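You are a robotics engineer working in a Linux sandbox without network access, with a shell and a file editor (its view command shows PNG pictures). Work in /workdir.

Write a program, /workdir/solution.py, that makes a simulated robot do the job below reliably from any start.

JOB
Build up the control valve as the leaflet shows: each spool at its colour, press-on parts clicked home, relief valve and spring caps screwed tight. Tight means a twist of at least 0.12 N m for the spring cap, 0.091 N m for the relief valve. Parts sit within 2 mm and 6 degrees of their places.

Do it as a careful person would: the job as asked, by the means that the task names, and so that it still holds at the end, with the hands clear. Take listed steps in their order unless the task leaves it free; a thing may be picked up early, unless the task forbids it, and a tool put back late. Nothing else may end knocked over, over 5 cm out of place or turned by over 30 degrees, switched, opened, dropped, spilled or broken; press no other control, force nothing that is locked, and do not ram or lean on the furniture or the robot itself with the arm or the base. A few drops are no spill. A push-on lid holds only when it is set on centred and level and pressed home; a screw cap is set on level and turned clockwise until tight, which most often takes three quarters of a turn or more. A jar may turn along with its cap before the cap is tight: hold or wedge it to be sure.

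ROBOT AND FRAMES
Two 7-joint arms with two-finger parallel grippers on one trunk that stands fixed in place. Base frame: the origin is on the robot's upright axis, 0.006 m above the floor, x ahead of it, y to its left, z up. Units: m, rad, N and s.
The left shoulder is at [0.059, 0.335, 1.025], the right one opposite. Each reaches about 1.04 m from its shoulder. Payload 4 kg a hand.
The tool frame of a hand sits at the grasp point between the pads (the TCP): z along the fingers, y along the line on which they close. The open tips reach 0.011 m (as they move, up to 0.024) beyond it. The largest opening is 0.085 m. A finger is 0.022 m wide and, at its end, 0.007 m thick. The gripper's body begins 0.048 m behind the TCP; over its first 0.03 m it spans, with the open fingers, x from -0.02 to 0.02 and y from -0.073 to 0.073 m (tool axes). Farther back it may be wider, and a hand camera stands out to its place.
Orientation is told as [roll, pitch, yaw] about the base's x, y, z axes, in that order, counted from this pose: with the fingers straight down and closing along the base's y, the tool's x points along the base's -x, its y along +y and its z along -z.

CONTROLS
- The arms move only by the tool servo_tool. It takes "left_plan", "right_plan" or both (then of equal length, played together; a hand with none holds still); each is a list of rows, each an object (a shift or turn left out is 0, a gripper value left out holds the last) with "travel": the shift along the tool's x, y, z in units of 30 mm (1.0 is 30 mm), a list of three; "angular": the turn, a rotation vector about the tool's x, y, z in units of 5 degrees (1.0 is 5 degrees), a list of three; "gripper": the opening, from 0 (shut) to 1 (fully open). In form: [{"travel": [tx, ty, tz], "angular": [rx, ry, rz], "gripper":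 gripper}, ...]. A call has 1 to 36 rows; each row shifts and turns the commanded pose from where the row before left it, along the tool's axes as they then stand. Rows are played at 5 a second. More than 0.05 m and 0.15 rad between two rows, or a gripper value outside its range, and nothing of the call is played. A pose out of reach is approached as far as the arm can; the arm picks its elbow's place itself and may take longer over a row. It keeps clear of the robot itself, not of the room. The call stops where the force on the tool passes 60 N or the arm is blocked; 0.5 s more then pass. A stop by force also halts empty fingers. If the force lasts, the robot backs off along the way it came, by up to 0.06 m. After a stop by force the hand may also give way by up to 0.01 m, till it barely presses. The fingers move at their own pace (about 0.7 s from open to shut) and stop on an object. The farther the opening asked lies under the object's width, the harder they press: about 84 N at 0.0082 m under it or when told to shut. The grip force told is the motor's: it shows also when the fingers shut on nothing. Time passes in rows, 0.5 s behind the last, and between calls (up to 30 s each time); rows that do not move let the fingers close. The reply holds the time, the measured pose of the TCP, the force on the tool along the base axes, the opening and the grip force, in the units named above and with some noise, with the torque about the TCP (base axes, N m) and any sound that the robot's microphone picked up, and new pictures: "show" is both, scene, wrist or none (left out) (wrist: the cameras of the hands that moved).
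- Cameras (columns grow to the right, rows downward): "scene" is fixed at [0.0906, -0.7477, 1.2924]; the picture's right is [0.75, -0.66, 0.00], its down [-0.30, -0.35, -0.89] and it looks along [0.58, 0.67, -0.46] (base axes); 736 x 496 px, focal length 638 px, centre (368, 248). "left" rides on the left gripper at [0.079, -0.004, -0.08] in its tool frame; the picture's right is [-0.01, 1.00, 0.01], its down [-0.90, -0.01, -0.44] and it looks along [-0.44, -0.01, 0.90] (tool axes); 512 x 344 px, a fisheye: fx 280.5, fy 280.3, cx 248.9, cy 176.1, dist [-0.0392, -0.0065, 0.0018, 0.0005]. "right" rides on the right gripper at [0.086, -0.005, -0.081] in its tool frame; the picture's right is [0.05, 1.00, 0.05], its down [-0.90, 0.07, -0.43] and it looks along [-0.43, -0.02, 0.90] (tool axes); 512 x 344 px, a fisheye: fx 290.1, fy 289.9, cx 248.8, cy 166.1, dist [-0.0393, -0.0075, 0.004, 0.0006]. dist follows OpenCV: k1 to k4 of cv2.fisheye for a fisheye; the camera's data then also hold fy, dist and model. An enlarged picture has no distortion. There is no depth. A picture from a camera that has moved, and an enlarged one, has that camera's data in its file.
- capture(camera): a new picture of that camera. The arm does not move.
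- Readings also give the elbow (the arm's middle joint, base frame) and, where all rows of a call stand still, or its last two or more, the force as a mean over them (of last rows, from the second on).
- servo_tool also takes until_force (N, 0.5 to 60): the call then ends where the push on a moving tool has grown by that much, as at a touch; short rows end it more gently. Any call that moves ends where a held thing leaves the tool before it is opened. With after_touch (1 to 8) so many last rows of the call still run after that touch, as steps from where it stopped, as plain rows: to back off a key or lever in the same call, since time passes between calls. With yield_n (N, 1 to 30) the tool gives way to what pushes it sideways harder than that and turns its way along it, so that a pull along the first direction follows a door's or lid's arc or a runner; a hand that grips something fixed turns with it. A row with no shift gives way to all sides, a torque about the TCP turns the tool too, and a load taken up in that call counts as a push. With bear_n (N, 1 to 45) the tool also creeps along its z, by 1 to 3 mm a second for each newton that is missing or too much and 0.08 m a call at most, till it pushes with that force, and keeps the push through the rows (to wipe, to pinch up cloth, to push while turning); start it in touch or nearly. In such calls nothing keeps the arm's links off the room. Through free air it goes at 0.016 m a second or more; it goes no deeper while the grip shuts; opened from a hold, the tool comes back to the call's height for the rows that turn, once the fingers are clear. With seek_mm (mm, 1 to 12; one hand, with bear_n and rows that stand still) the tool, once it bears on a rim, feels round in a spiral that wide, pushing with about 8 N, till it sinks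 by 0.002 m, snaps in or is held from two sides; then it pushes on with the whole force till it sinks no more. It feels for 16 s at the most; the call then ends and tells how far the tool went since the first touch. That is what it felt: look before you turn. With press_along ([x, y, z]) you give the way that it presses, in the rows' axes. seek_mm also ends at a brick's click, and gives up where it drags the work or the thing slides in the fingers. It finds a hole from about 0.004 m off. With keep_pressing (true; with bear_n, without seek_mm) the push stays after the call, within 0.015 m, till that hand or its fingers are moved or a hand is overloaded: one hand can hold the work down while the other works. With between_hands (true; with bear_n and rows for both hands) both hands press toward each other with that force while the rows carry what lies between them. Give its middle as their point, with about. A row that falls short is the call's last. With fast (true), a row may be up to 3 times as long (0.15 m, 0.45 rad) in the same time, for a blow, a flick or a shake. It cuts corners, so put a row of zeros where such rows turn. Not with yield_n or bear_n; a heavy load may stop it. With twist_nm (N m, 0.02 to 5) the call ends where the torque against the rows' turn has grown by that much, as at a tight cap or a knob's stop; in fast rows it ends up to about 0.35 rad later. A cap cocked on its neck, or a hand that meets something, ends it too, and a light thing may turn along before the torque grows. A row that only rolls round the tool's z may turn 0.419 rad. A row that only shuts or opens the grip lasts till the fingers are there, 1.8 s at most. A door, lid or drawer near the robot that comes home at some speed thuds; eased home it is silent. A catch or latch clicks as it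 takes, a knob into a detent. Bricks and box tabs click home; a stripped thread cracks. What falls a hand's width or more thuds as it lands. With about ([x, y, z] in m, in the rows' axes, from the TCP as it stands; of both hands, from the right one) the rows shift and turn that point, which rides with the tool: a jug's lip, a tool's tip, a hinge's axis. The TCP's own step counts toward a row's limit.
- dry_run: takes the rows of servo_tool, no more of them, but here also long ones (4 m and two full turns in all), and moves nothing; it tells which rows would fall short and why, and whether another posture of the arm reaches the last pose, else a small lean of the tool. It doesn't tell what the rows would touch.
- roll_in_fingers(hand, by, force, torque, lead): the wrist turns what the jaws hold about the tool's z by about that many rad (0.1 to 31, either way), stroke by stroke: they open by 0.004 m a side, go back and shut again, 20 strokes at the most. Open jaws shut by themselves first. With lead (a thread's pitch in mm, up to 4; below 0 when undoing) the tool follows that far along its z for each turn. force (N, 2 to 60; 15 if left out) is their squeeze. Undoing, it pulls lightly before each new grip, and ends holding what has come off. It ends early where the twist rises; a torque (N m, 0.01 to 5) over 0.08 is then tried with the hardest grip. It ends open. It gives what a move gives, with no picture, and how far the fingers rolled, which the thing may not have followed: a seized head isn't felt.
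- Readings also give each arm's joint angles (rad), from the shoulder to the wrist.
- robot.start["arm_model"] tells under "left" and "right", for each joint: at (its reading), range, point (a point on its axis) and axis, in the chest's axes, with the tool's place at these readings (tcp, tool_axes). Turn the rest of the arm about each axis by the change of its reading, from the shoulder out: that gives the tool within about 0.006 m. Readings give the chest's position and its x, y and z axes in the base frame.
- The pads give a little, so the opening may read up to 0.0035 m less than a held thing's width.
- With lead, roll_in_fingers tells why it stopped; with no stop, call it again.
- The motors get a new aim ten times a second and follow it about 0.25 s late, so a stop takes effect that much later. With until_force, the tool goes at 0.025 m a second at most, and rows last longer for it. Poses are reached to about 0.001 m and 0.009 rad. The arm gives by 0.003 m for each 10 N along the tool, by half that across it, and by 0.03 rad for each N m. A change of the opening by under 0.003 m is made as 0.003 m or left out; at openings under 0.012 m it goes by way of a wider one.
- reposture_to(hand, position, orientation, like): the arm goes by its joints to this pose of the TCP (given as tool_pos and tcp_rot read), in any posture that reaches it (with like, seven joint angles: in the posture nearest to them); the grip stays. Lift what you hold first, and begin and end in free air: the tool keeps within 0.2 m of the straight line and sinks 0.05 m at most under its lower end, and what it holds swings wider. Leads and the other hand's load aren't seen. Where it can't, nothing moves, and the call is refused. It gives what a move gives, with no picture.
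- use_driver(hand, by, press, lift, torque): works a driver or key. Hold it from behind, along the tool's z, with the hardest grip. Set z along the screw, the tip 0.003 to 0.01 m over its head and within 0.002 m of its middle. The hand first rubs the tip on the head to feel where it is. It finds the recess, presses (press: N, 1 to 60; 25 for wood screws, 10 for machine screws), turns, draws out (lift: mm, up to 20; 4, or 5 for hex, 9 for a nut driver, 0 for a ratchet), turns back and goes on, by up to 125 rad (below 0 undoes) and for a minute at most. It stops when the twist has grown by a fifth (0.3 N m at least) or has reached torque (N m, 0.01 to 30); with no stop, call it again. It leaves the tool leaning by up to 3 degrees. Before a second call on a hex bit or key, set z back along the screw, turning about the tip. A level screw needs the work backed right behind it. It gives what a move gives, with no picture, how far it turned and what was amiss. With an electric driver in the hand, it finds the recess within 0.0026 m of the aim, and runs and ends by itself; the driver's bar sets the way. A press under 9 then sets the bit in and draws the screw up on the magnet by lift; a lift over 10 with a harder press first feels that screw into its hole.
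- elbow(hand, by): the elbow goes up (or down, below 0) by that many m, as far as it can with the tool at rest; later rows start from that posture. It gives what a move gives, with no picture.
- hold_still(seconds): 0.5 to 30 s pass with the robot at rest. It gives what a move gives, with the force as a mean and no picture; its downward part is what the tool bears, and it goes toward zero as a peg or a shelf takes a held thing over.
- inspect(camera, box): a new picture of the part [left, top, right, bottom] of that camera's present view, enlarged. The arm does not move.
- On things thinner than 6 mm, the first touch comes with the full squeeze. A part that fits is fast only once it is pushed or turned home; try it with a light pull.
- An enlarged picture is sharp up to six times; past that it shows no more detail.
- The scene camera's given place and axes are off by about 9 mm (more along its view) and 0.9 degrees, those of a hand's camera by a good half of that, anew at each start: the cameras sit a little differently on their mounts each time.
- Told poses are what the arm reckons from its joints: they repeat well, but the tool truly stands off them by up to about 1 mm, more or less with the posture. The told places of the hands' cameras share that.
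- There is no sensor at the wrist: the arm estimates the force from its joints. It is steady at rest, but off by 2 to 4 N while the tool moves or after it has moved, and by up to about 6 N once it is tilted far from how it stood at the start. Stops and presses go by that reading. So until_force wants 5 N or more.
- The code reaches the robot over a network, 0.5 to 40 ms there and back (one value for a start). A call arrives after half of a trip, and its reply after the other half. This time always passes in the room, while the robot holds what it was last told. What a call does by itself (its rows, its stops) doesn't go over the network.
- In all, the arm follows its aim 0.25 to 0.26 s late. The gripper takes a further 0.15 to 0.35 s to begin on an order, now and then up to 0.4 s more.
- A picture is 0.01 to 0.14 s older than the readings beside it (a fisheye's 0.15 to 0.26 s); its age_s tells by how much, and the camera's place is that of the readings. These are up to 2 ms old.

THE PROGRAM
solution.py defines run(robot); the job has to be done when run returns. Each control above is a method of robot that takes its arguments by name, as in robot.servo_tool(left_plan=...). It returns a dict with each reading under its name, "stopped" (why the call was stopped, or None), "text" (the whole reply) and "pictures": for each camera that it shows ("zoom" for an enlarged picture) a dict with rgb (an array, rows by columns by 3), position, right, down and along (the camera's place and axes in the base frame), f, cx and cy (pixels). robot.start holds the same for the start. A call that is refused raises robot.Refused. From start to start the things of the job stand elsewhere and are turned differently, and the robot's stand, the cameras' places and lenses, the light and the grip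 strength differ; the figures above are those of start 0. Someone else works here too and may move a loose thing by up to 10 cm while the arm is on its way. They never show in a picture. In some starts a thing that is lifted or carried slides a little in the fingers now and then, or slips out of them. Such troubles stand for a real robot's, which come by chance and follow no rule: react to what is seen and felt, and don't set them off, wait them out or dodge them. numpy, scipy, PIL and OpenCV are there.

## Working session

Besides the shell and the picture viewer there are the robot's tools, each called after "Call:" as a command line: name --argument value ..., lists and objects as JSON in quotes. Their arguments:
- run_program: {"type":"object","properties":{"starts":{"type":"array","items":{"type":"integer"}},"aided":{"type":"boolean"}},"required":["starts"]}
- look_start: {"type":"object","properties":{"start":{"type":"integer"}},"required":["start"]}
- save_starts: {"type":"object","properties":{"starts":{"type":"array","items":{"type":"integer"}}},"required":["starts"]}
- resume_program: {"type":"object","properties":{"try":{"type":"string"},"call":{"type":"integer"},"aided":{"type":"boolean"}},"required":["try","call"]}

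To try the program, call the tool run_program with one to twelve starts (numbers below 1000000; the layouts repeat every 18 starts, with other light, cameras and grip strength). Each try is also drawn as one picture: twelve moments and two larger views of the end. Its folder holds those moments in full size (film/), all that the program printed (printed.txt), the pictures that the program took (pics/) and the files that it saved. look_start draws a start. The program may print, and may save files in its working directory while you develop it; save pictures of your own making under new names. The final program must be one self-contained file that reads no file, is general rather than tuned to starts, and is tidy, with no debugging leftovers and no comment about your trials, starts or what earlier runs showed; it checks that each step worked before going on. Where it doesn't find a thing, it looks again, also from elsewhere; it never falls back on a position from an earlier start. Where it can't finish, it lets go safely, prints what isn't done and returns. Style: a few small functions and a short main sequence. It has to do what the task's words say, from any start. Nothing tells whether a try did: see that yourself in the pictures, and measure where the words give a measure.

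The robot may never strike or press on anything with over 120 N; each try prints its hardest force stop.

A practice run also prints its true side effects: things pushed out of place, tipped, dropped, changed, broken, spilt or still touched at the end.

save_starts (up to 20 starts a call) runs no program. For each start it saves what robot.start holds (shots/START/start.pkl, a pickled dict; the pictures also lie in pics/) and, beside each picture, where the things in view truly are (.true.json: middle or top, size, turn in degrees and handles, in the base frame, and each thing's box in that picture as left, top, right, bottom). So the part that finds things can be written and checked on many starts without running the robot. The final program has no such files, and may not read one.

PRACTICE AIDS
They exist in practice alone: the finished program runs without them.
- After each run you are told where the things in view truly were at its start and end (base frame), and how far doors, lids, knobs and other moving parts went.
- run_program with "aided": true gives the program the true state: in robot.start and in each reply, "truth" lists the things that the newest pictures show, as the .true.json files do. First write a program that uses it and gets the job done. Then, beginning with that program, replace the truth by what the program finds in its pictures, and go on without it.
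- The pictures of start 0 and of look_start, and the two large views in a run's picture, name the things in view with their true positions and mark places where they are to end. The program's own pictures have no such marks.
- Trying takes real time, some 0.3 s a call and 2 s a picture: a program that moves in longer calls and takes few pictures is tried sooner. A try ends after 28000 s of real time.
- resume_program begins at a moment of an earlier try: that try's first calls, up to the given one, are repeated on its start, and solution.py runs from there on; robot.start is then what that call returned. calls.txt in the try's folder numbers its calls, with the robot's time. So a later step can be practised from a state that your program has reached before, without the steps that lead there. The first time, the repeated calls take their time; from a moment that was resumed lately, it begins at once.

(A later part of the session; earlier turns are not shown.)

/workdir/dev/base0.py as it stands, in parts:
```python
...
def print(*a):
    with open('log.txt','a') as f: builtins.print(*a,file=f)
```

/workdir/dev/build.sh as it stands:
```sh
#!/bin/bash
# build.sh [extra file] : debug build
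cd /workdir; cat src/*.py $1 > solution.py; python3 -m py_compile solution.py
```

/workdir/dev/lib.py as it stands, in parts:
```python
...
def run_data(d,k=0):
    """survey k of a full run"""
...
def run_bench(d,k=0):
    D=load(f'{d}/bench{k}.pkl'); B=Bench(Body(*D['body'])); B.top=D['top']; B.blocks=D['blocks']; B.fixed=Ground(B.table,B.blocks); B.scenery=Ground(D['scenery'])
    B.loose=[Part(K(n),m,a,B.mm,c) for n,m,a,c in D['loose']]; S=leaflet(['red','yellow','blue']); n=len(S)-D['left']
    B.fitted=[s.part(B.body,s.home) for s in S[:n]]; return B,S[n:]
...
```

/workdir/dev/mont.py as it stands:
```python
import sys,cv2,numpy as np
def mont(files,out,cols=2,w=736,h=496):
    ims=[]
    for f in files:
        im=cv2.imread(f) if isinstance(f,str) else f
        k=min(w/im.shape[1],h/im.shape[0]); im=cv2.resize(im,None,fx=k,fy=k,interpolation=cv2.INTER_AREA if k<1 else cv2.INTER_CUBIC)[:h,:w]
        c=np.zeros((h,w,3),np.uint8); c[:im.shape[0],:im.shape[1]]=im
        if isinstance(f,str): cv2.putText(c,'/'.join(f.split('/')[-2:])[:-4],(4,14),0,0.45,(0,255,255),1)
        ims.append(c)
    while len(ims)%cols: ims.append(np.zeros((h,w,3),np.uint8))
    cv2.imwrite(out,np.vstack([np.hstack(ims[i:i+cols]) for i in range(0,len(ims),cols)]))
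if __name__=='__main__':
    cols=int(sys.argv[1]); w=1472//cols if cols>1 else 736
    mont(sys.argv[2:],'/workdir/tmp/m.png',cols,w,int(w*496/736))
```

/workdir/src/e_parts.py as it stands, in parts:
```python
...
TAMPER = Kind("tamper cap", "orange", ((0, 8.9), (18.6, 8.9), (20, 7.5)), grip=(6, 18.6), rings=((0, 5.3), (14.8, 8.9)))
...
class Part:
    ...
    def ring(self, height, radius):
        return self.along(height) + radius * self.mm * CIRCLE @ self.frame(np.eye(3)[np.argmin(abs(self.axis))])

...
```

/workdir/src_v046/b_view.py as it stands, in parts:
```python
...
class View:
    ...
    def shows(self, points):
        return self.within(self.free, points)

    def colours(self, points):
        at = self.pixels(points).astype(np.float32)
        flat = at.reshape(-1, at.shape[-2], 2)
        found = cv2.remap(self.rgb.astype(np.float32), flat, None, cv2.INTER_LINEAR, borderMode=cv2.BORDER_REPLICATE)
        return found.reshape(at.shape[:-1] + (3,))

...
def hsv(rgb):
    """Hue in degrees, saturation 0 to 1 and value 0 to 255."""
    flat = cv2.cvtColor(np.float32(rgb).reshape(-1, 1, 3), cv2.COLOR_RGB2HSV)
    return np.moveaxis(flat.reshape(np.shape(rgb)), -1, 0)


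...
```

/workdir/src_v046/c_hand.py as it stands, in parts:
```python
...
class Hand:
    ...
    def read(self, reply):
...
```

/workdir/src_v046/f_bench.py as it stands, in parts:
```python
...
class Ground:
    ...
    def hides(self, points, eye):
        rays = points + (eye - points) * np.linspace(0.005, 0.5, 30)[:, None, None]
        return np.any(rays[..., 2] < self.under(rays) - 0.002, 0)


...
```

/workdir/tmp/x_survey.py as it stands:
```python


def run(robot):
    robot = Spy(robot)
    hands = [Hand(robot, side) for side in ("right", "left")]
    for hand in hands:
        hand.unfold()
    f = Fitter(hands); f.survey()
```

Call:
run_program --starts '[136,137,138,139,140,141,142,143,144,145,146,147]'

```text
start 136: the program ran to its end; ended at 1336 s after 541 calls; force stops 0; side effects: none; picture: runs/046_start136/film.png
truly, at the start (base frame, m): blue-collared spool middle [0.648, 0.285, 0.814], turned -102.0 degrees; centring spring middle [0.356, 0.316, 0.758], turned -112.0 degrees; yellow-collared spool middle [0.605, 0.372, 0.814], turned -161.0 degrees; centring spring middle [0.491, -0.276, 0.758], turned -57.0 degrees; red-collared spool middle [0.626, 0.328, 0.814], turned 89.0 degrees; centring spring middle [0.498, -0.411, 0.758], turned -92.0 degrees; port plug middle [0.465, 0.107, 0.757], turned -106.0 degrees; port plug middle [0.472, -0.088, 0.757], turned -72.0 degrees; relief valve middle [0.669, 0.241, 0.818], turned -124.0 degrees; tamper cap middle [0.408, 0.185, 0.756], turned 153.0 degrees; spool seal middle [0.349, 0.167, 0.751], turned 40.0 degrees; spool seal middle [0.731, -0.335, 0.751], turned -62.0 degrees; spool seal middle [0.798, -0.318, 0.751], turned 174.0 degrees; spring retainer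 middle [0.45, 0.226, 0.752], turned -78.0 degrees; spring retainer middle [0.675, -0.017, 0.752], turned 0.0 degrees; spring retainer middle [0.41, 0.066, 0.752], turned 135.0 degrees
truly, at the end (base frame, m): blue-collared spool middle [0.568, -0.008, 0.832], turned -101.0 degrees; centring spring middle [0.569, -0.008, 0.876], turned -110.0 degrees; yellow-collared spool middle [0.579, -0.063, 0.832], turned -161.0 degrees; centring spring middle [0.589, -0.118, 0.876], turned -57.0 degrees; red-collared spool middle [0.589, -0.118, 0.832], turned 103.0 degrees; centring spring middle [0.578, -0.063, 0.876], turned -97.0 degrees; port plug middle [0.552, -0.096, 0.851], turned 163.0 degrees; port plug middle [0.532, 0.014, 0.851], turned -117.0 degrees; relief valve middle [0.558, 0.048, 0.846], turned 133.0 degrees; tamper cap middle [0.558, 0.048, 0.871], turned 153.0 degrees; spool seal middle [0.589, -0.118, 0.853], turned -45.0 degrees; spool seal middle [0.578, -0.063, 0.853], turned -46.0 degrees; spool seal middle [0.568, -0.007, 0.853], turned 134.0 degrees; spring retainer middle [0.579, -0.063, 0.895], turned -78.0 degrees; spring retainer middle [0.568, -0.008, 0.895], turned 1.0 degrees; spring retainer middle [0.589, -0.118, 0.895], turned 135.0 degrees
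The valve is built up.

start 137: the program ran to its end; ended at 1303 s after 531 calls; force stops 0; side effects: none; picture: runs/046_start137/film.png
truly, at the start (base frame, m): blue-collared spool middle [0.57, 0.28, 0.808], turned 55.0 degrees; centring spring middle [0.661, 0.36, 0.747], turned 167.0 degrees; yellow-collared spool middle [0.574, 0.333, 0.808], turned 103.0 degrees; centring spring middle [0.572, -0.259, 0.747], turned 89.0 degrees; red-collared spool middle [0.565, 0.227, 0.808], turned 164.0 degrees; centring spring middle [0.677, -0.167, 0.747], turned -162.0 degrees; port plug middle [0.558, -0.445, 0.746], turned -163.0 degrees; port plug middle [0.679, 0.039, 0.746], turned -41.0 degrees; relief valve middle [0.56, 0.174, 0.812], turned -76.0 degrees; tamper cap middle [0.712, -0.149, 0.744], turned 47.0 degrees; spool seal middle [0.436, 0.109, 0.739], turned -83.0 degrees; spool seal middle [0.572, -0.296, 0.739], turned 46.0 degrees; spool seal middle [0.414, 0.234, 0.739], turned 156.0 degrees; spring retainer middle [0.505, -0.034, 0.74], turned -120.0 degrees; spring retainer middle [0.57, -0.397, 0.74], turned 88.0 degrees; spring cap middle [0.74, -0.22, 0.753], turned -162.0 degrees
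truly, at the end (base frame, m): blue-collared spool middle [0.614, -0.033, 0.828], turned 55.0 degrees; centring spring middle [0.621, -0.094, 0.876], turned 168.0 degrees; yellow-collared spool middle [0.621, -0.094, 0.828], turned 118.0 degrees; centring spring middle [0.628, -0.155, 0.876], turned 59.0 degrees; red-collared spool middle [0.627, -0.155, 0.828], turned 163.0 degrees; port plug middle [0.589, -0.128, 0.849], turned 152.0 degrees; port plug middle [0.576, -0.006, 0.849], turned -56.0 degrees; relief valve middle [0.608, 0.029, 0.843], turned -106.0 degrees; tamper cap middle [0.608, 0.029, 0.871], turned -45.0 degrees; spool seal middle [0.621, -0.094, 0.851], turned -75.0 degrees; spool seal middle [0.627, -0.155, 0.851], turned 75.0 degrees; spool seal middle [0.614, -0.033, 0.851], turned 156.0 degrees; spring retainer middle [0.621, -0.094, 0.896], turned -164.0 degrees; spring retainer middle [0.627, -0.155, 0.896], turned 118.0 degrees; spring cap middle [0.627, -0.155, 0.878], turned 109.0 degrees; spring cap middle [0.614, -0.033, 0.878], turned -80.0 degrees
The valve is built up.

start 138: the program ran to its end; ended at 1269 s after 505 calls; force stops 0; side effects: none; picture: runs/046_start138/film.png
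truly, at the start (base frame, m): red-collared spool middle [0.673, 0.342, 0.802], turned -54.0 degrees; centring spring middle [0.608, -0.213, 0.747], turned -101.0 degrees; yellow-collared spool middle [0.676, 0.294, 0.802], turned 87.0 degrees; centring spring middle [0.558, -0.34, 0.747], turned 80.0 degrees; blue-collared spool middle [0.679, 0.246, 0.802], turned 112.0 degrees; centring spring middle [0.579, -0.417, 0.747], turned -22.0 degrees; port plug middle [0.508, 0.065, 0.746], turned -37.0 degrees; port plug middle [0.631, -0.254, 0.746], turned 115.0 degrees; relief valve middle [0.682, 0.198, 0.806], turned -7.0 degrees; tamper cap middle [0.426, 0.232, 0.744], turned 13.0 degrees; spool seal middle [0.669, -0.437, 0.74], turned 71.0 degrees; spool seal middle [0.508, -0.012, 0.74], turned 90.0 degrees; spool seal middle [0.504, 0.199, 0.74], turned -51.0 degrees; spring retainer middle [0.705, -0.282, 0.74], turned 146.0 degrees; spring retainer middle [0.567, 0.149, 0.74], turned 75.0 degrees; spring retainer middle [0.578, -0.375, 0.74], turned 29.0 degrees
truly, at the end (base frame, m): red-collared spool middle [0.658, -0.014, 0.82], turned -52.0 degrees; centring spring middle [0.671, -0.069, 0.864], turned -100.0 degrees; yellow-collared spool middle [0.671, -0.068, 0.82], turned 88.0 degrees; centring spring middle [0.658, -0.014, 0.864], turned 139.0 degrees; blue-collared spool middle [0.683, -0.122, 0.82], turned 112.0 degrees; centring spring middle [0.684, -0.123, 0.864], turned -22.0 degrees; port plug middle [0.646, -0.103, 0.839], turned -111.0 degrees; port plug middle [0.621, 0.006, 0.839], turned 115.0 degrees; relief valve middle [0.645, 0.041, 0.834], turned 135.0 degrees; tamper cap middle [0.645, 0.041, 0.859], turned 12.0 degrees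; spool seal middle [0.671, -0.068, 0.841], turned 89.0 degrees; spool seal middle [0.684, -0.123, 0.841], turned 1.0 degrees; spool seal middle [0.658, -0.014, 0.841], turned -3.0 degrees; spring retainer middle [0.671, -0.068, 0.882], turned 130.0 degrees; spring retainer middle [0.658, -0.014, 0.882], turned 104.0 degrees; spring retainer middle [0.683, -0.122, 0.882], turned 29.0 degrees
The valve is built up.

start 139: the program ran to its end; ended at 1300 s after 528 calls; force stops 0; side effects: none; picture: runs/046_start139/film.png
truly, at the start (base frame, m): blue-collared spool middle [0.472, 0.23, 0.813], turned 50.0 degrees; centring spring middle [0.39, 0.253, 0.754], turned -99.0 degrees; yellow-collared spool middle [0.476, 0.281, 0.813], turned -172.0 degrees; centring spring middle [0.466, -0.317, 0.754], turned -65.0 degrees; red-collared spool middle [0.481, 0.333, 0.813], turned -105.0 degrees; centring spring middle [0.517, -0.284, 0.754], turned 114.0 degrees; port plug middle [0.475, -0.25, 0.752], turned 86.0 degrees; port plug middle [0.369, -0.072, 0.752], turned -87.0 degrees; relief valve middle [0.467, 0.178, 0.817], turned -7.0 degrees; tamper cap middle [0.422, 0.085, 0.751], turned -78.0 degrees; spool seal middle [0.709, 0.358, 0.745], turned 83.0 degrees; spool seal middle [0.407, -0.139, 0.745], turned 103.0 degrees; spool seal middle [0.408, -0.435, 0.745], turned -11.0 degrees; spring retainer middle [0.671, -0.223, 0.747], turned -144.0 degrees; spring retainer middle [0.407, 0.042, 0.747], turned 87.0 degrees; spring retainer middle [0.53, -0.539, 0.747], turned 84.0 degrees
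truly, at the end (base frame, m): blue-collared spool middle [0.559, -0.057, 0.833], turned 49.0 degrees; centring spring middle [0.56, -0.057, 0.879], turned -100.0 degrees; yellow-collared spool middle [0.563, -0.117, 0.833], turned -172.0 degrees; centring spring middle [0.567, -0.177, 0.879], turned -65.0 degrees; red-collared spool middle [0.566, -0.177, 0.833], turned -88.0 degrees; centring spring middle [0.563, -0.116, 0.879], turned 114.0 degrees; port plug middle [0.53, -0.149, 0.853], turned 10.0 degrees; port plug middle [0.523, -0.029, 0.853], turned -43.0 degrees; relief valve middle [0.556, 0.003, 0.847], turned -81.0 degrees; tamper cap middle [0.556, 0.003, 0.874], turned -78.0 degrees; spool seal middle [0.559, -0.057, 0.854], turned 88.0 degrees; spool seal middle [0.566, -0.177, 0.854], turned 120.0 degrees; spool seal middle [0.562, -0.117, 0.854], turned -11.0 degrees; spring retainer middle [0.563, -0.117, 0.899], turned -144.0 degrees; spring retainer middle [0.566, -0.177, 0.899], turned 87.0 degrees; spring retainer middle [0.559, -0.057, 0.899], turned 84.0 degrees
The valve is built up.

start 140: the program ran to its end; ended at 1336 s after 533 calls; force stops 0; side effects: none; picture: runs/046_start140/film.png
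truly, at the start (base frame, m): blue-collared spool middle [0.647, 0.198, 0.801], turned 76.0 degrees; centring spring middle [0.426, -0.354, 0.746], turned 31.0 degrees; yellow-collared spool middle [0.649, 0.15, 0.801], turned -156.0 degrees; centring spring middle [0.458, -0.229, 0.746], turned 173.0 degrees; red-collared spool middle [0.65, 0.102, 0.801], turned 53.0 degrees; centring spring middle [0.422, -0.094, 0.746], turned -134.0 degrees; port plug middle [0.48, -0.018, 0.745], turned -97.0 degrees; port plug middle [0.479, -0.338, 0.745], turned -33.0 degrees; relief valve middle [0.651, 0.054, 0.805], turned 99.0 degrees; tamper cap middle [0.438, -0.443, 0.743], turned -29.0 degrees; spool seal middle [0.444, 0.251, 0.738], turned -158.0 degrees; spool seal middle [0.539, -0.474, 0.738], turned 173.0 degrees; spool seal middle [0.485, -0.179, 0.738], turned -104.0 degrees; spring retainer middle [0.533, 0.057, 0.739], turned -64.0 degrees; spring retainer middle [0.643, -0.501, 0.739], turned -126.0 degrees; spring retainer middle [0.415, -0.035, 0.739], turned -59.0 degrees
truly, at the end (base frame, m): blue-collared spool middle [0.581, -0.134, 0.819], turned 78.0 degrees; centring spring middle [0.582, -0.189, 0.862], turned 31.0 degrees; yellow-collared spool middle [0.582, -0.19, 0.819], turned -143.0 degrees; centring spring middle [0.58, -0.134, 0.862], turned 173.0 degrees; red-collared spool middle [0.583, -0.245, 0.819], turned 53.0 degrees; centring spring middle [0.583, -0.245, 0.862], turned -149.0 degrees; port plug middle [0.551, -0.218, 0.838], turned 158.0 degrees; port plug middle [0.548, -0.107, 0.838], turned -58.0 degrees; relief valve middle [0.579, -0.078, 0.832], turned 38.0 degrees; tamper cap middle [0.579, -0.078, 0.857],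 turned -29.0 degrees; spool seal middle [0.582, -0.189, 0.839], turned -160.0 degrees; spool seal middle [0.583, -0.245, 0.839], turned 113.0 degrees; spool seal middle [0.581, -0.134, 0.839], turned 15.0 degrees; spring retainer middle [0.583, -0.245, 0.88], turned -63.0 degrees; spring retainer middle [0.581, -0.134, 0.88], turned -126.0 degrees; spring retainer middle [0.582, -0.19, 0.88], turned -59.0 degrees
The valve is built up.

start 141: the program ran to its end; ended at 1273 s after 509 calls; force stops 0; side effects: none; picture: runs/046_start141/film.png
truly, at the start (base frame, m): blue-collared spool middle [0.645, 0.214, 0.807], turned 112.0 degrees; centring spring middle [0.621, -0.408, 0.749], turned 69.0 degrees; yellow-collared spool middle [0.645, 0.163, 0.807], turned 64.0 degrees; centring spring middle [0.571, 0.007, 0.749], turned -125.0 degrees; red-collared spool middle [0.645, 0.113, 0.807], turned -24.0 degrees; centring spring middle [0.655, -0.031, 0.749], turned 31.0 degrees; port plug middle [0.542, -0.053, 0.747], turned 39.0 degrees; port plug middle [0.487, -0.342, 0.747], turned 164.0 degrees; relief valve middle [0.644, 0.062, 0.811], turned 13.0 degrees; tamper cap middle [0.564, -0.425, 0.746], turned -10.0 degrees; spool seal middle [0.753, -0.26, 0.741], turned -62.0 degrees; spool seal middle [0.502, -0.49, 0.741], turned -83.0 degrees; spool seal middle [0.51, -0.288, 0.741], turned -124.0 degrees; spring retainer middle [0.616, -0.348, 0.742], turned 86.0 degrees; spring retainer middle [0.466, 0.028, 0.742], turned 158.0 degrees; spring retainer middle [0.71, 0.057, 0.742], turned 1.0 degrees
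truly, at the end (base frame, m): blue-collared spool middle [0.616, -0.123, 0.826], turned 127.0 degrees; centring spring middle [0.63, -0.24, 0.872], turned 69.0 degrees; yellow-collared spool middle [0.622, -0.181, 0.826], turned 64.0 degrees; centring spring middle [0.623, -0.181, 0.872], turned -139.0 degrees; red-collared spool middle [0.629, -0.24, 0.826], turned -24.0 degrees; centring spring middle [0.617, -0.123, 0.872], turned -30.0 degrees; port plug middle [0.58, -0.097, 0.846], turned -36.0 degrees; port plug middle [0.592, -0.214, 0.846], turned 89.0 degrees; relief valve middle [0.61, -0.064, 0.84], turned -30.0 degrees; tamper cap middle [0.61, -0.064, 0.867], turned -10.0 degrees; spool seal middle [0.617, -0.123, 0.847], turned -106.0 degrees; spool seal middle [0.629, -0.24, 0.847], turned -111.0 degrees; spool seal middle [0.623, -0.181, 0.847], turned -80.0 degrees; spring retainer middle [0.629, -0.24, 0.891], turned 86.0 degrees; spring retainer middle [0.622, -0.181, 0.891], turned 157.0 degrees; spring cap middle [0.629, -0.24, 0.874], turned -148.0 degrees
The valve is built up.

start 142: the program ran to its end; ended at 832 s after 324 calls; force stops 0; side effects: none; picture: runs/046_start142/film.png
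truly, at the start (base frame, m): blue-collared spool middle [0.686, 0.253, 0.809], turned -177.0 degrees; centring spring middle [0.534, -0.24, 0.754], turned 162.0 degrees; yellow-collared spool middle [0.681, 0.157, 0.809], turned -18.0 degrees; centring spring middle [0.509, 0.062, 0.754], turned 162.0 degrees; red-collared spool middle [0.683, 0.205, 0.809], turned 166.0 degrees; centring spring middle [0.555, 0.326, 0.754], turned 69.0 degrees; port plug middle [0.62, -0.314, 0.753], turned 15.0 degrees; port plug middle [0.436, -0.466, 0.753], turned -164.0 degrees; relief valve middle [0.679, 0.109, 0.813], turned -44.0 degrees; tamper cap middle [0.558, -0.029, 0.752], turned 152.0 degrees; spool seal middle [0.623, -0.386, 0.747], turned -139.0 degrees; spool seal middle [0.684, -0.216, 0.747], turned -115.0 degrees; spool seal middle [0.723, -0.287, 0.747], turned -122.0 degrees; spring retainer middle [0.482, 0.185, 0.748], turned -107.0 degrees; spring retainer middle [0.533, 0.147, 0.748], turned 69.0 degrees; spring retainer middle [0.496, -0.296, 0.748], turned 145.0 degrees
truly, at the end (base frame, m): blue-collared spool middle [0.686, 0.253, 0.809], turned -177.0 degrees; centring spring middle [0.534, -0.24, 0.754], turned 162.0 degrees; yellow-collared spool middle [0.681, 0.157, 0.809], turned -18.0 degrees; centring spring middle [0.509, 0.062, 0.754], turned 162.0 degrees; red-collared spool middle [0.683, 0.205, 0.809], turned 166.0 degrees; centring spring middle [0.555, 0.326, 0.754], turned 69.0 degrees; port plug middle [0.599, -0.163, 0.846], turned -49.0 degrees; port plug middle [0.605, -0.051, 0.848], turned 166.0 degrees; relief valve middle [0.638, -0.025, 0.841], turned -141.0 degrees; tamper cap middle [0.558, -0.029, 0.752],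 turned 152.0 degrees; spool seal middle [0.623, -0.386, 0.747], turned -139.0 degrees; spool seal middle [0.684, -0.216, 0.747], turned -115.0 degrees; spool seal middle [0.723, -0.287, 0.747], turned -122.0 degrees; spring retainer middle [0.482, 0.185, 0.748], turned -107.0 degrees; spring retainer middle [0.533, 0.147, 0.748], turned 69.0 degrees; spring retainer middle [0.496, -0.296, 0.748], turned 145.0 degrees
tamper cap: it does not show on the bench
tamper cap: it does not show on the bench
tamper cap: it does not show on the bench
tamper cap: the fingers did not close on it
tamper cap: it does not show on the bench
tamper cap: it does not show on the bench
tamper cap: it does not show on the bench
tamper cap: the fingers did not close on it
Stopped: the tamper cap could not be fitted. Not done: tamper cap, seal, seal, seal, red spool, yellow spool, blue spool, spring, spring, spring, retainer, retainer, retainer, spring cap, spring cap, spring cap.

start 143: the program ran to its end; ended at 1387 s after 557 calls; force stops 0; side effects: none; picture: runs/046_start143/film.png
truly, at the start (base frame, m): blue-collared spool middle [0.52, 0.263, 0.811], turned -179.0 degrees; centring spring middle [0.445, 0.095, 0.751], turned -16.0 degrees; yellow-collared spool middle [0.577, 0.174, 0.811], turned 64.0 degrees; centring spring middle [0.38, -0.266, 0.751], turned -158.0 degrees; red-collared spool middle [0.549, 0.219, 0.811], turned -106.0 degrees; centring spring middle [0.423, -0.181, 0.751], turned 94.0 degrees; port plug middle [0.53, 0.419, 0.75], turned 43.0 degrees; port plug middle [0.512, -0.369, 0.75], turned -174.0 degrees; relief valve middle [0.605, 0.129, 0.816], turned 36.0 degrees; tamper cap middle [0.372, 0.061, 0.748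], turned -151.0 degrees; spool seal middle [0.454, 0.139, 0.743], turned -30.0 degrees; spool seal middle [0.523, -0.192, 0.743], turned -6.0 degrees; spool seal middle [0.423, -0.05, 0.743], turned -74.0 degrees; spring retainer middle [0.471, -0.458, 0.744], turned 149.0 degrees; spring retainer middle [0.753, -0.33, 0.744], turned -167.0 degrees; spring retainer middle [0.37, 0.187, 0.744], turned -136.0 degrees
truly, at the end (base frame, m): blue-collared spool middle [0.548, 0.004, 0.832], turned -180.0 degrees; centring spring middle [0.554, -0.057, 0.879], turned -90.0 degrees; yellow-collared spool middle [0.554, -0.056, 0.832], turned 64.0 degrees; centring spring middle [0.549, 0.005, 0.879], turned -158.0 degrees; red-collared spool middle [0.559, -0.118, 0.832], turned -92.0 degrees; centring spring middle [0.558, -0.118, 0.879], turned 94.0 degrees; port plug middle [0.511, 0.032, 0.852], turned 58.0 degrees; port plug middle [0.522, -0.09, 0.852], turned 126.0 degrees; relief valve middle [0.543, 0.066, 0.846], turned -76.0 degrees; tamper cap middle [0.543, 0.066, 0.874], turned -151.0 degrees; spool seal middle [0.559, -0.118, 0.854], turned -14.0 degrees; spool seal middle [0.549, 0.005, 0.854], turned 9.0 degrees; spool seal middle [0.554, -0.056, 0.854], turned -46.0 degrees; spring retainer middle [0.554, -0.056, 0.899], turned 149.0 degrees; spring retainer middle [0.548, 0.004, 0.899], turned -167.0 degrees; spring retainer middle [0.559, -0.118, 0.899], turned -136.0 degrees
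The valve is built up.

start 144: the program ran to its end; ended at 684 s after 267 calls; force stops 0; side effects: none; picture: runs/046_start144/film.png
truly, at the start (base frame, m): red-collared spool middle [0.706, 0.294, 0.799], turned -15.0 degrees; centring spring middle [0.739, 0.437, 0.746], turned -70.0 degrees; yellow-collared spool middle [0.713, 0.248, 0.799], turned 125.0 degrees; centring spring middle [0.493, -0.138, 0.746], turned -48.0 degrees; blue-collared spool middle [0.699, 0.339, 0.799], turned -85.0 degrees; centring spring middle [0.465, 0.14, 0.746], turned -126.0 degrees; port plug middle [0.641, 0.121, 0.745], turned 74.0 degrees; port plug middle [0.592, -0.326, 0.745], turned -153.0 degrees; relief valve middle [0.72, 0.202, 0.803], turned 56.0 degrees; tamper cap middle [0.496, -0.232, 0.744], turned 143.0 degrees; spool seal middle [0.579, -0.419, 0.739], turned 175.0 degrees; spool seal middle [0.58, 0.002, 0.739], turned 6.0 degrees; spool seal middle [0.537, 0.305, 0.739], turned -39.0 degrees; spring retainer middle [0.551, 0.088, 0.74], turned -62.0 degrees; spring retainer middle [0.491, 0.001, 0.74], turned 93.0 degrees; spring cap middle [0.749, -0.23, 0.751], turned -41.0 degrees
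truly, at the end (base frame, m): red-collared spool middle [0.706, 0.294, 0.799], turned -15.0 degrees; centring spring middle [0.739, 0.437, 0.746], turned -70.0 degrees; yellow-collared spool middle [0.713, 0.248, 0.799], turned 125.0 degrees; centring spring middle [0.493, -0.138, 0.746], turned -48.0 degrees; blue-collared spool middle [0.699, 0.34, 0.799], turned -85.0 degrees; centring spring middle [0.465, 0.14, 0.746], turned -126.0 degrees; port plug middle [0.628, 0.0, 0.835], turned 104.0 degrees; port plug middle [0.635, -0.107, 0.835], turned 132.0 degrees; relief valve middle [0.695, 0.165, 0.746], turned -144.0 degrees; tamper cap middle [0.496, -0.232, 0.744], turned 143.0 degrees; spool seal middle [0.579, -0.419, 0.739], turned 175.0 degrees; spool seal middle [0.58, 0.002, 0.739], turned 6.0 degrees; spool seal middle [0.537, 0.305, 0.739], turned -39.0 degrees; spring retainer middle [0.551, 0.088, 0.74], turned -62.0 degrees; spring retainer middle [0.491, 0.001, 0.74], turned 93.0 degrees; spring cap middle [0.749, -0.23, 0.751], turned -41.0 degrees
relief valve: it slipped out of the fingers
relief valve: it does not show on the bench
relief valve: it slipped out of the fingers
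relief valve: it does not show on the bench
relief valve: it does not show on the bench
relief valve: no hand can take it there
relief valve: it does not show on the bench
relief valve: no hand can take it there
Stopped: the relief valve could not be fitted. Not done: relief valve, tamper cap, seal, seal, seal, blue spool, yellow spool, red spool, spring, spring, spring, retainer, retainer, retainer, spring cap, spring cap, spring cap.

start 145: the program ran to its end; ended at 1350 s after 525 calls; force stops 0; side effects: none; picture: runs/046_start145/film.png
truly, at the start (base frame, m): red-collared spool middle [0.724, 0.217, 0.811], turned -120.0 degrees; centring spring middle [0.49, -0.144, 0.755], turned 109.0 degrees; yellow-collared spool middle [0.736, 0.12, 0.811], turned -62.0 degrees; centring spring middle [0.589, -0.249, 0.755], turned -27.0 degrees; blue-collared spool middle [0.73, 0.169, 0.811], turned -82.0 degrees; centring spring middle [0.473, 0.187, 0.755], turned -22.0 degrees; port plug middle [0.634, 0.154, 0.754], turned 27.0 degrees; port plug middle [0.622, 0.108, 0.754], turned 4.0 degrees; relief valve middle [0.742, 0.071, 0.815], turned 14.0 degrees; tamper cap middle [0.52, -0.386, 0.752], turned 173.0 degrees; spool seal middle [0.56, -0.166, 0.747], turned -125.0 degrees; spool seal middle [0.592, -0.473, 0.747], turned -34.0 degrees; spool seal middle [0.537, -0.067, 0.747], turned 4.0 degrees; spring retainer middle [0.544, -0.125, 0.748], turned -100.0 degrees; spring retainer middle [0.57, 0.057, 0.748], turned -138.0 degrees; spring retainer middle [0.484, 0.003, 0.748], turned 103.0 degrees
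truly, at the end (base frame, m): red-collared spool middle [0.651, -0.029, 0.83], turned -120.0 degrees; centring spring middle [0.651, -0.143, 0.874], turned 110.0 degrees; yellow-collared spool middle [0.651, -0.086, 0.83], turned -60.0 degrees; centring spring middle [0.651, -0.086, 0.874], turned -27.0 degrees; blue-collared spool middle [0.651, -0.143, 0.83], turned -82.0 degrees; centring spring middle [0.651, -0.029, 0.874], turned -21.0 degrees; port plug middle [0.619, 0.0, 0.849], turned 57.0 degrees; port plug middle [0.618, -0.114, 0.849], turned -85.0 degrees; relief valve middle [0.652, 0.028, 0.844], turned -124.0 degrees; tamper cap middle [0.652, 0.028, 0.869], turned 158.0 degrees; spool seal middle [0.651, -0.029, 0.851], turned -141.0 degrees; spool seal middle [0.65, -0.143, 0.851], turned -77.0 degrees; spool seal middle [0.651, -0.086, 0.851], turned 4.0 degrees; spring retainer middle [0.651, -0.086, 0.893], turned -175.0 degrees; spring retainer middle [0.651, -0.029, 0.893], turned 176.0 degrees; spring retainer middle [0.651, -0.143, 0.893], turned 103.0 degrees
The valve is built up.

start 146: the program ran to its end; ended at 1562 s after 601 calls; force stops 0; side effects: none; picture: runs/046_start146/film.png
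truly, at the start (base frame, m): red-collared spool middle [0.564, 0.322, 0.805], turned -1.0 degrees; centring spring middle [0.516, -0.042, 0.746], turned 1.0 degrees; yellow-collared spool middle [0.561, 0.374, 0.805], turned -146.0 degrees; centring spring middle [0.758, 0.287, 0.746], turned 173.0 degrees; blue-collared spool middle [0.558, 0.425, 0.805], turned -99.0 degrees; centring spring middle [0.537, -0.178, 0.746], turned 89.0 degrees; port plug middle [0.438, 0.188, 0.744], turned 3.0 degrees; port plug middle [0.57, -0.193, 0.744], turned -103.0 degrees; relief valve middle [0.567, 0.271, 0.809], turned -148.0 degrees; tamper cap middle [0.667, 0.304, 0.743], turned -178.0 degrees; spool seal middle [0.498, 0.038, 0.738], turned -76.0 degrees; spool seal middle [0.68, -0.079, 0.738], turned 61.0 degrees; spool seal middle [0.557, -0.1, 0.738], turned 126.0 degrees; spring retainer middle [0.755, -0.104, 0.739], turned 120.0 degrees; spring retainer middle [0.433, 0.377, 0.739], turned 153.0 degrees; spring retainer middle [0.483, 0.133, 0.739], turned -33.0 degrees
truly, at the end (base frame, m): red-collared spool middle [0.599, 0.113, 0.824], turned -1.0 degrees; centring spring middle [0.613, 0.055, 0.871], turned 31.0 degrees; yellow-collared spool middle [0.613, 0.054, 0.824], turned -146.0 degrees; centring spring middle [0.599, 0.112, 0.871], turned 82.0 degrees; blue-collared spool middle [0.627, -0.004, 0.824], turned -99.0 degrees; centring spring middle [0.627, -0.004, 0.871], turned 90.0 degrees; port plug middle [0.558, 0.134, 0.845], turned 78.0 degrees; port plug middle [0.587, 0.017, 0.845], turned -74.0 degrees; relief valve middle [0.584, 0.171, 0.839], turned 24.0 degrees; tamper cap middle [0.584, 0.171, 0.866], turned 166.0 degrees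; spool seal middle [0.613, 0.055, 0.846], turned -58.0 degrees; spool seal middle [0.627, -0.004, 0.846], turned -131.0 degrees; spring retainer middle [0.599, 0.113, 0.891], turned 120.0 degrees; spring retainer middle [0.627, -0.004, 0.891], turned 123.0 degrees; spring retainer middle [0.613, 0.054, 0.891], turned -3.0 degrees; spring cap middle [0.599, 0.113, 0.873], turned -57.0 degrees
port plug: the fingers did not close on it
The valve is built up.

start 147: the program ran to its end; ended at 1374 s after 550 calls; force stops 0; side effects: none; picture: runs/046_start147/film.png
truly, at the start (base frame, m): red-collared spool middle [0.733, 0.252, 0.821], turned 69.0 degrees; centring spring middle [0.637, 0.116, 0.763], turned 59.0 degrees; yellow-collared spool middle [0.758, 0.153, 0.821], turned -116.0 degrees; centring spring middle [0.536, -0.006, 0.763], turned 34.0 degrees; blue-collared spool middle [0.745, 0.202, 0.821], turned 150.0 degrees; centring spring middle [0.544, -0.418, 0.763], turned -175.0 degrees; port plug middle [0.543, -0.216, 0.761], turned -70.0 degrees; port plug middle [0.553, -0.081, 0.761], turned 37.0 degrees; relief valve middle [0.771, 0.104, 0.825], turned -35.0 degrees; tamper cap middle [0.558, -0.281, 0.76], turned 114.0 degrees; spool seal middle [0.75, -0.073, 0.755], turned 128.0 degrees; spool seal middle [0.567, 0.196, 0.755], turned 60.0 degrees; spring retainer middle [0.527, -0.158, 0.756], turned 130.0 degrees; spring retainer middle [0.502, 0.26, 0.756], turned 29.0 degrees; spring retainer middle [0.733, -0.204, 0.756], turned -62.0 degrees; spring cap middle [0.737, -0.27, 0.781], turned -135.0 degrees
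truly, at the end (base frame, m): red-collared spool middle [0.657, -0.069, 0.84], turned 53.0 degrees; centring spring middle [0.656, -0.069, 0.886], turned 58.0 degrees; yellow-collared spool middle [0.652, -0.127, 0.84], turned -131.0 degrees; centring spring middle [0.653, -0.127, 0.886], turned 34.0 degrees; blue-collared spool middle [0.648, -0.186, 0.84], turned 135.0 degrees; centring spring middle [0.648, -0.186, 0.886], turned 178.0 degrees; port plug middle [0.616, -0.154, 0.86], turned -129.0 degrees; port plug middle [0.626, -0.036, 0.86], turned 36.0 degrees; tamper cap middle [0.661, -0.01, 0.881], turned 116.0 degrees; spool seal middle [0.648, -0.186, 0.861], turned 15.0 degrees; spring retainer middle [0.648, -0.186, 0.905], turned 56.0 degrees; spring retainer middle [0.652, -0.127, 0.905], turned 29.0 degrees; spring cap middle [0.652, -0.127, 0.887], turned 64.0 degrees; spring cap middle [0.657, -0.068, 0.887], turned 35.0 degrees; spring cap middle [0.648, -0.186, 0.887], turned 79.0 degrees
spring: the fingers did not close on it
The valve is built up.
```

```bash
cd /workdir && cat dev/crop.py; python3 dev/crop.py runs/046_start142 0.558 -0.029 0.752 0.05 || python3 dev/crop.py 046_start142 0.558 -0.029 0.752 0.05; dev/build.sh tmp/x_survey.py
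```

```text
import sys,glob,json,cv2,numpy as np
sys.path.insert(0,'/workdir/dev'); from mont import mont
# crop.py RUN x y z half [n last pictures]
d='/workdir/runs/'+sys.argv[1]; P=np.array(sys.argv[2:5],float); half=float(sys.argv[5]); ims=[]
for f in sorted(glob.glob(d+'/pics/*_zoom.json'))[-8:]:
    c=json.load(open(f)); v=P-c['position']; z=v@c['along']; u=c['cx']+c['f']*(v@c['right'])/z; w=c['cy']+c['f']*(v@c['down'])/z; h=c['f']*half/z; k=150/h
    ims.append(cv2.warpAffine(cv2.imread(f[:-4]+'png'),np.array([[k,0,150-k*u],[0,k,150-k*w]]),(300,300),flags=cv2.INTER_CUBIC))
mont(ims,'/workdir/tmp/m.png',4,300,300)Traceback (most recent call last):
  File "/workdir/dev/crop.py", line 8, in <module>
    mont(ims,'/workdir/tmp/m.png',4,300,300)
    ~~~~^^^^^^^^^^^^^^^^^^^^^^^^^^^^^^^^^^^^
  File "/workdir/dev/mont.py", line 11, in mont
    cv2.imwrite(out,np.vstack([np.hstack(ims[i:i+cols]) for i in range(0,len(ims),cols)]))
                    ~~~~~~~~~^^^^^^^^^^^^^^^^^^^^^^^^^^^^^^^^^^^^^^^^^^^^^^^^^^^^^^^^^^^^
    return _nx.concatenate(arrs, 0, dtype=dtype, casting=casting)
           ~~~~~~~~~~~~~~~^^^^^^^^^^^^^^^^^^^^^^^^^^^^^^^^^^^^^^^
ValueError: need at least one array to concatenate
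```

View /workdir/tmp/m.png

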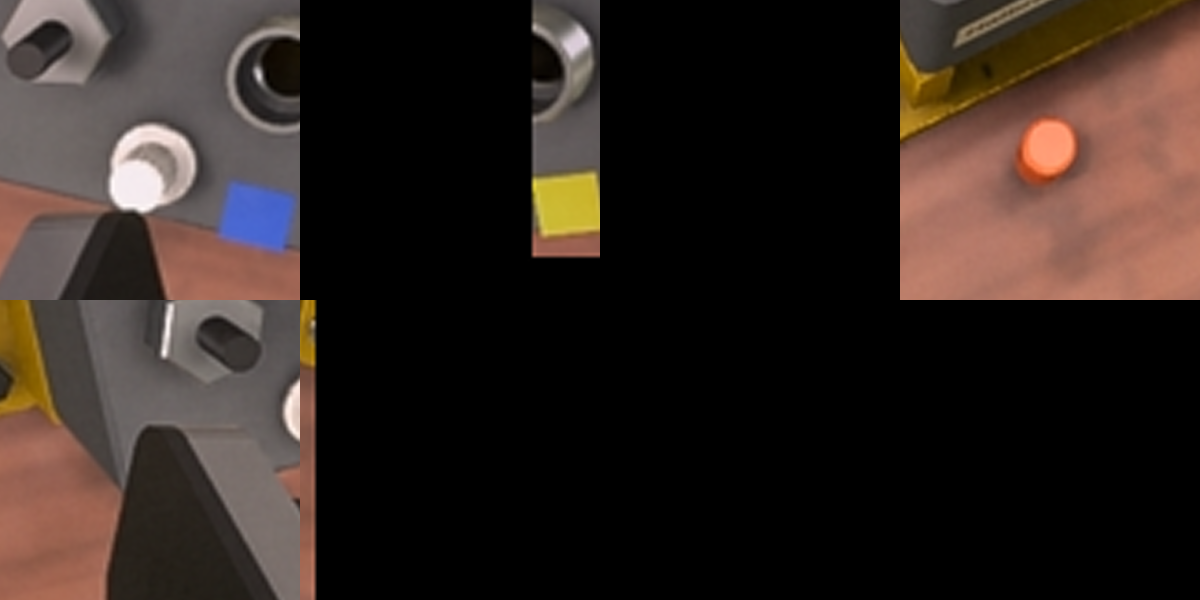

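Call:
run_program --starts '[142]' --aided true

```text
start 142: the program ran to its end; ended at 119 s after 55 calls; force stops 0; side effects: none; picture: runs/047_start142/film.png
truly, at the start (base frame, m): blue-collared spool middle [0.686, 0.253, 0.809], turned -177.0 degrees; centring spring middle [0.534, -0.24, 0.754], turned 162.0 degrees; yellow-collared spool middle [0.681, 0.157, 0.809], turned -18.0 degrees; centring spring middle [0.509, 0.062, 0.754], turned 162.0 degrees; red-collared spool middle [0.683, 0.205, 0.809], turned 166.0 degrees; centring spring middle [0.555, 0.326, 0.754], turned 69.0 degrees; port plug middle [0.62, -0.314, 0.753], turned 15.0 degrees; port plug middle [0.436, -0.466, 0.753], turned -164.0 degrees; relief valve middle [0.679, 0.109, 0.813], turned -44.0 degrees; tamper cap middle [0.558, -0.029, 0.752], turned 152.0 degrees; spool seal middle [0.623, -0.386, 0.747], turned -139.0 degrees; spool seal middle [0.684, -0.216, 0.747], turned -115.0 degrees; spool seal middle [0.723, -0.287, 0.747], turned -122.0 degrees; spring retainer middle [0.482, 0.185, 0.748], turned -107.0 degrees; spring retainer middle [0.533, 0.147, 0.748], turned 69.0 degrees; spring retainer middle [0.496, -0.296, 0.748], turned 145.0 degrees
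truly, at the end (base frame, m): blue-collared spool middle [0.686, 0.253, 0.809], turned -177.0 degrees; centring spring middle [0.534, -0.24, 0.754], turned 162.0 degrees; yellow-collared spool middle [0.681, 0.157, 0.809], turned -18.0 degrees; centring spring middle [0.509, 0.062, 0.754], turned 162.0 degrees; red-collared spool middle [0.683, 0.205, 0.809], turned 166.0 degrees; centring spring middle [0.555, 0.326, 0.754], turned 69.0 degrees; port plug middle [0.62, -0.314, 0.753], turned 15.0 degrees; port plug middle [0.436, -0.466, 0.753], turned -164.0 degrees; relief valve middle [0.679, 0.109, 0.813], turned -44.0 degrees; tamper cap middle [0.558, -0.029, 0.752], turned 152.0 degrees; spool seal middle [0.623, -0.386, 0.747], turned -139.0 degrees; spool seal middle [0.684, -0.216, 0.747], turned -115.0 degrees; spool seal middle [0.723, -0.287, 0.747], turned -122.0 degrees; spring retainer middle [0.482, 0.185, 0.748], turned -107.0 degrees; spring retainer middle [0.533, 0.147, 0.748], turned 69.0 degrees; spring retainer middle [0.496, -0.296, 0.748], turned 145.0 degrees
```

```bash
cd /workdir && grep -E "identify|BENCH" runs/047_start142/log.txt | cut -c1-160
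```

```text
#55 119s identify [ 0.434 -0.466] 2 | port plug 1 0.79 | port plug -1 0.73 | port plug -0 0.65
#55 119s identify [0.482 0.186] 5 | retainer 1 0.69 | retainer -1 0.57 | retainer 0 0.47
#55 119s identify [ 0.496 -0.296] 3 | retainer 1 0.85 | retainer -1 0.68 | retainer 0 0.53
#55 119s identify [ 0.534 -0.24 ] 3 | spring 1 0.76 | spring 0 0.52
#55 119s identify [0.532 0.146] 5 | retainer 1 0.72 | retainer -1 0.60 | port plug -1 0.48
#55 119s identify [ 0.566 -0.362] 4 | spring cap 0 0.79 | spring cap 0 0.73 | spring cap -1 0.38
#55 119s identify [ 0.622 -0.386] 3 | seal 1 0.77 | seal 0 0.43
#55 119s identify [ 0.62  -0.314] 4 | port plug 1 0.89 | port plug -1 0.77 | port plug -0 0.61
#55 119s identify [ 0.684 -0.216] 3 | seal 1 0.78 | seal 0 0.46
#55 119s identify [ 0.702 -0.364] 3 | spring cap 0 0.78 | spring cap 0 0.72 | spring cap -1 0.40
#55 119s identify [ 0.722 -0.286] 4 | seal 1 0.81 | seal 0 0.47
#55 119s identify [ 0.746 -0.084] 4 | spring cap 0 0.76 | spring cap 0 0.71 | spring cap -1 0.38
#55 119s identify [0.506 0.062] 4 | spring 1 0.68 | spring 0 0.49
#55 119s identify [0.556 0.326] 4 | spring 1 0.69 | spring 0 0.49
#55 119s identify [ 0.556 -0.03 ] 2
#55 119s identify [ 0.59 -0.19] 3 | tamper cap 0 0.48 | tamper cap 0 0.47 | tamper cap 1 0.47
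#55 119s BENCH [2, 1, 0, 3, 3, 3, 3, 3] [('spring cap', array([ 0.9, -0.5,  0. ])), ('spring cap', array([-0.8, -0.6,  0. ])), ('spring cap', array([ 0.8, -0.6,
```

```bash
cd /workdir && cat > tmp/t68.py <<'E'
exec(open('/workdir/dev/lib.py').read())
d='/workdir/runs/047_start142'
views,body,parts,D=run_data(d); B,S=run_bench(d); ims=[]
p=[p for p in parts if p.kind is TAMPER][0]
for v in views:
    if v.shows(p.middle):
        t=v.tints; ims+=[v.rgb[...,::-1].copy(),np.uint8(255*np.dstack([t['wood'],t['grey'],t['orange']]))]
        hue, saturation, value = hsv(v.rgb)
        brown = v.free & (hue > 4) & (hue < 66) & (saturation > 0.2) & (saturation < 0.88) & (abs(value - 120) < 95)
        print(v.side,'hidden',B.fixed.hides(p.middle[None],v.place),'wood',np.median(v.rgb[brown],0),'top',v.colours(p.ring(20,4)).mean(0),'rim',v.colours(p.ring(19,8.5))[::8].round(),'near',np.median(v.colours(p.ring(0,25)),0))
mont(ims,'tmp/m.png',4,368,368)
E
python3 tmp/t68.py
```

```text
right hidden [False] wood [154. 101.  86.] top [248.8252 156.6455 127.8175] rim [[187.  97.  70.]
 [207. 118.  91.]
 [200. 117.  89.]
 [200.  93.  52.]
 [200.  96.  60.]] near [160.2188 107.2612  95.0469]
right hidden [ True] wood [158. 106.  89.] top [64.3219 56.657  47.7911] rim [[111. 105. 103.]
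 [121. 114. 114.]
 [119. 111. 111.]
 [ 40.  29.  16.]
 [ 47.  37.  21.]] near [116.6924 109.9531 109.7539]
right hidden [ True] wood [128.  84.  69.] top [105.5938  99.0398  99.9641] rim [[107. 100. 101.]
 [105.  99. 100.]
 [105.  99.  99.]
 [105. 100. 100.]
 [106.  99. 100.]] near [101.9229  96.2236  97.2812]
left hidden [False] wood [181. 120. 101.] top [254.7095 154.0205 112.7021] rim [[133.  79.  67.]
 [232. 116.  69.]
 [255. 155. 109.]
 [255. 154. 111.]
 [172. 100.  80.]] near [160.252  105.4355  89.3721]
```

View /workdir/tmp/m.png

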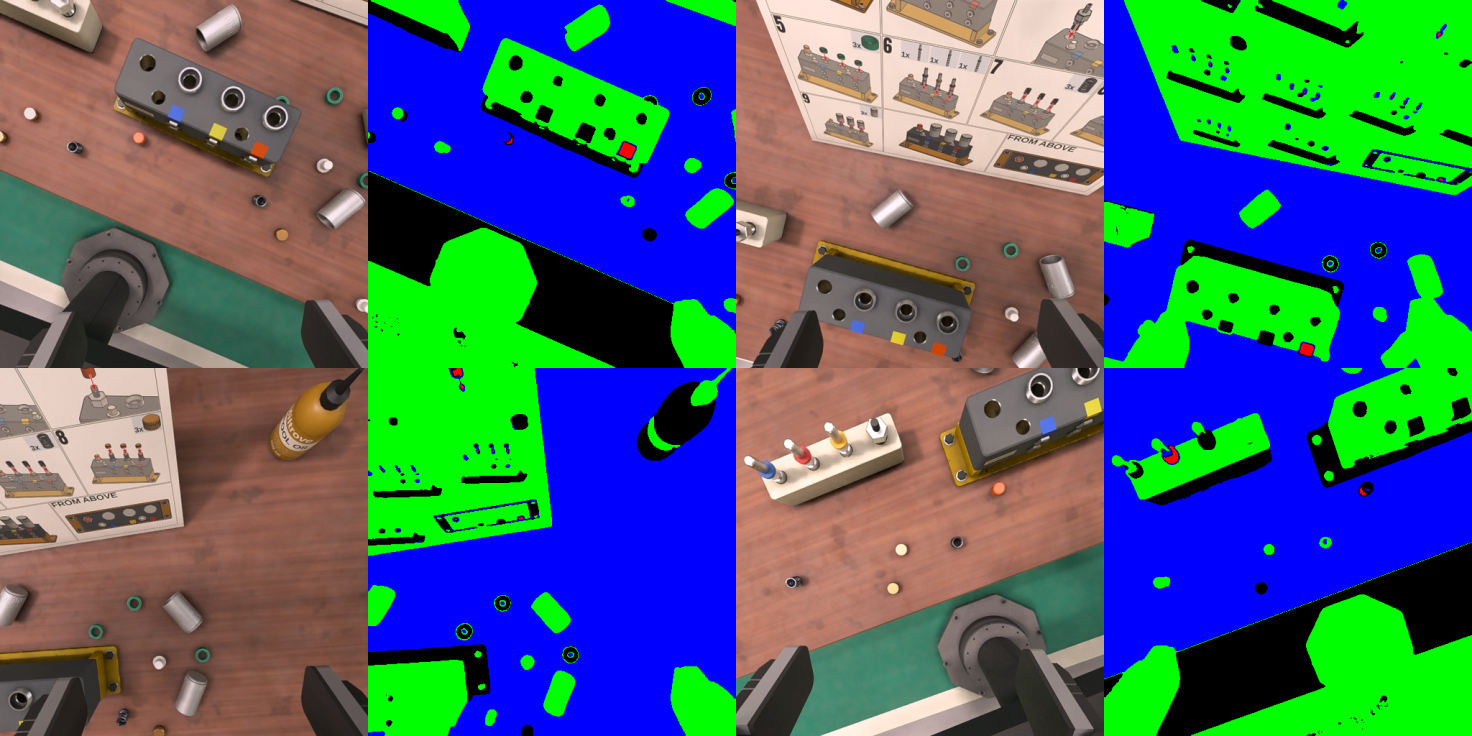

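```bash
cd /workdir && head -c 600 runs/046_start142/calls.txt; echo; sed -n 55,125p runs/046_start142/calls.txt | cut -c1-170
```

```text
1 0.0 s capture
2 0.1 s capture
3 3.6 s reposture_to
4 6.3 s reposture_to
5 10.9 s servo_tool
6 12.4 s servo_tool
7 12.4 s inspect
8 17.1 s servo_tool
9 17.1 s inspect
10 19.9 s servo_tool
11 19.9 s inspect
12 22.6 s servo_tool
13 22.7 s inspect
14 25.4 s servo_tool
15 25.4 s inspect
16 28.2 s servo_tool
17 28.2 s inspect
18 32.5 s servo_tool
19 34.1 s servo_tool
20 36.4 s servo_tool
21 39.7 s servo_tool
22 45.6 s servo_tool
23 50.9 s servo_tool
24 50.9 s inspect
25 53.6 s servo_tool
26 53.7 s inspect
27 56.4 s servo_tool
28 56.5 s inspect
29 59.2 s servo_tool
30 59.2 s inspect
31 62.0 s servo
55 118.7 s reposture_to
56 136.9 s servo_tool
57 138.3 s servo_tool
58 138.3 s inspect
59 144.0 s servo_tool
60 146.2 s servo_tool
61 147.9 s servo_tool
62 151.6 s servo_tool
63 153.2 s servo_tool
64 154.5 s servo_tool
65 156.3 s servo_tool
66 157.6 s servo_tool
67 160.0 s servo_tool
68 161.3 s servo_tool
69 162.8 s servo_tool
70 165.0 s servo_tool
71 167.1 s servo_tool
72 169.3 s servo_tool
73 170.0 s servo_tool
74 176.6 s servo_tool
75 177.9 s servo_tool
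76 177.9 s inspect
77 182.9 s servo_tool
78 185.0 s servo_tool
79 186.8 s servo_tool
80 191.3 s servo_tool
81 192.6 s servo_tool
82 193.9 s servo_tool
83 195.7 s servo_tool
84 197.0 s servo_tool
85 199.2 s servo_tool
86 200.5 s servo_tool
87 202.3 s servo_tool
88 203.0 s servo_tool
89 204.3 s servo_tool
90 205.7 s servo_tool
91 207.3 s servo_tool
92 208.0 s servo_tool
93 213.6 s servo_tool
94 215.0 s servo_tool
95 220.5 s servo_tool
96 221.9 s servo_tool
97 221.9 s inspect
98 225.3 s servo_tool
99 227.2 s servo_tool
100 229.1 s servo_tool
101 233.0 s servo_tool
102 234.3 s servo_tool
103 235.7 s servo_tool
104 238.3 s servo_tool
105 239.5 s servo_tool
106 244.5 s servo_tool
107 245.9 s servo_tool
108 247.0 s servo_tool
109 248.1 s servo_tool
110 252.8 s servo_tool
111 254.3 s servo_tool
112 258.9 s servo_tool
113 260.2 s servo_tool
114 264.8 s servo_tool
115 265.9 s servo_tool
116 270.5 s servo_tool
117 271.6 s servo_tool
118 276.2 s servo_tool
119 278.2 s servo_tool
120 282.8 s servo_tool
121 283.9 s servo_tool
122 292.5 s servo_tool
123 293.6 s servo_tool
124 296.5 s servo_tool
125 297.9 s servo_tool
```

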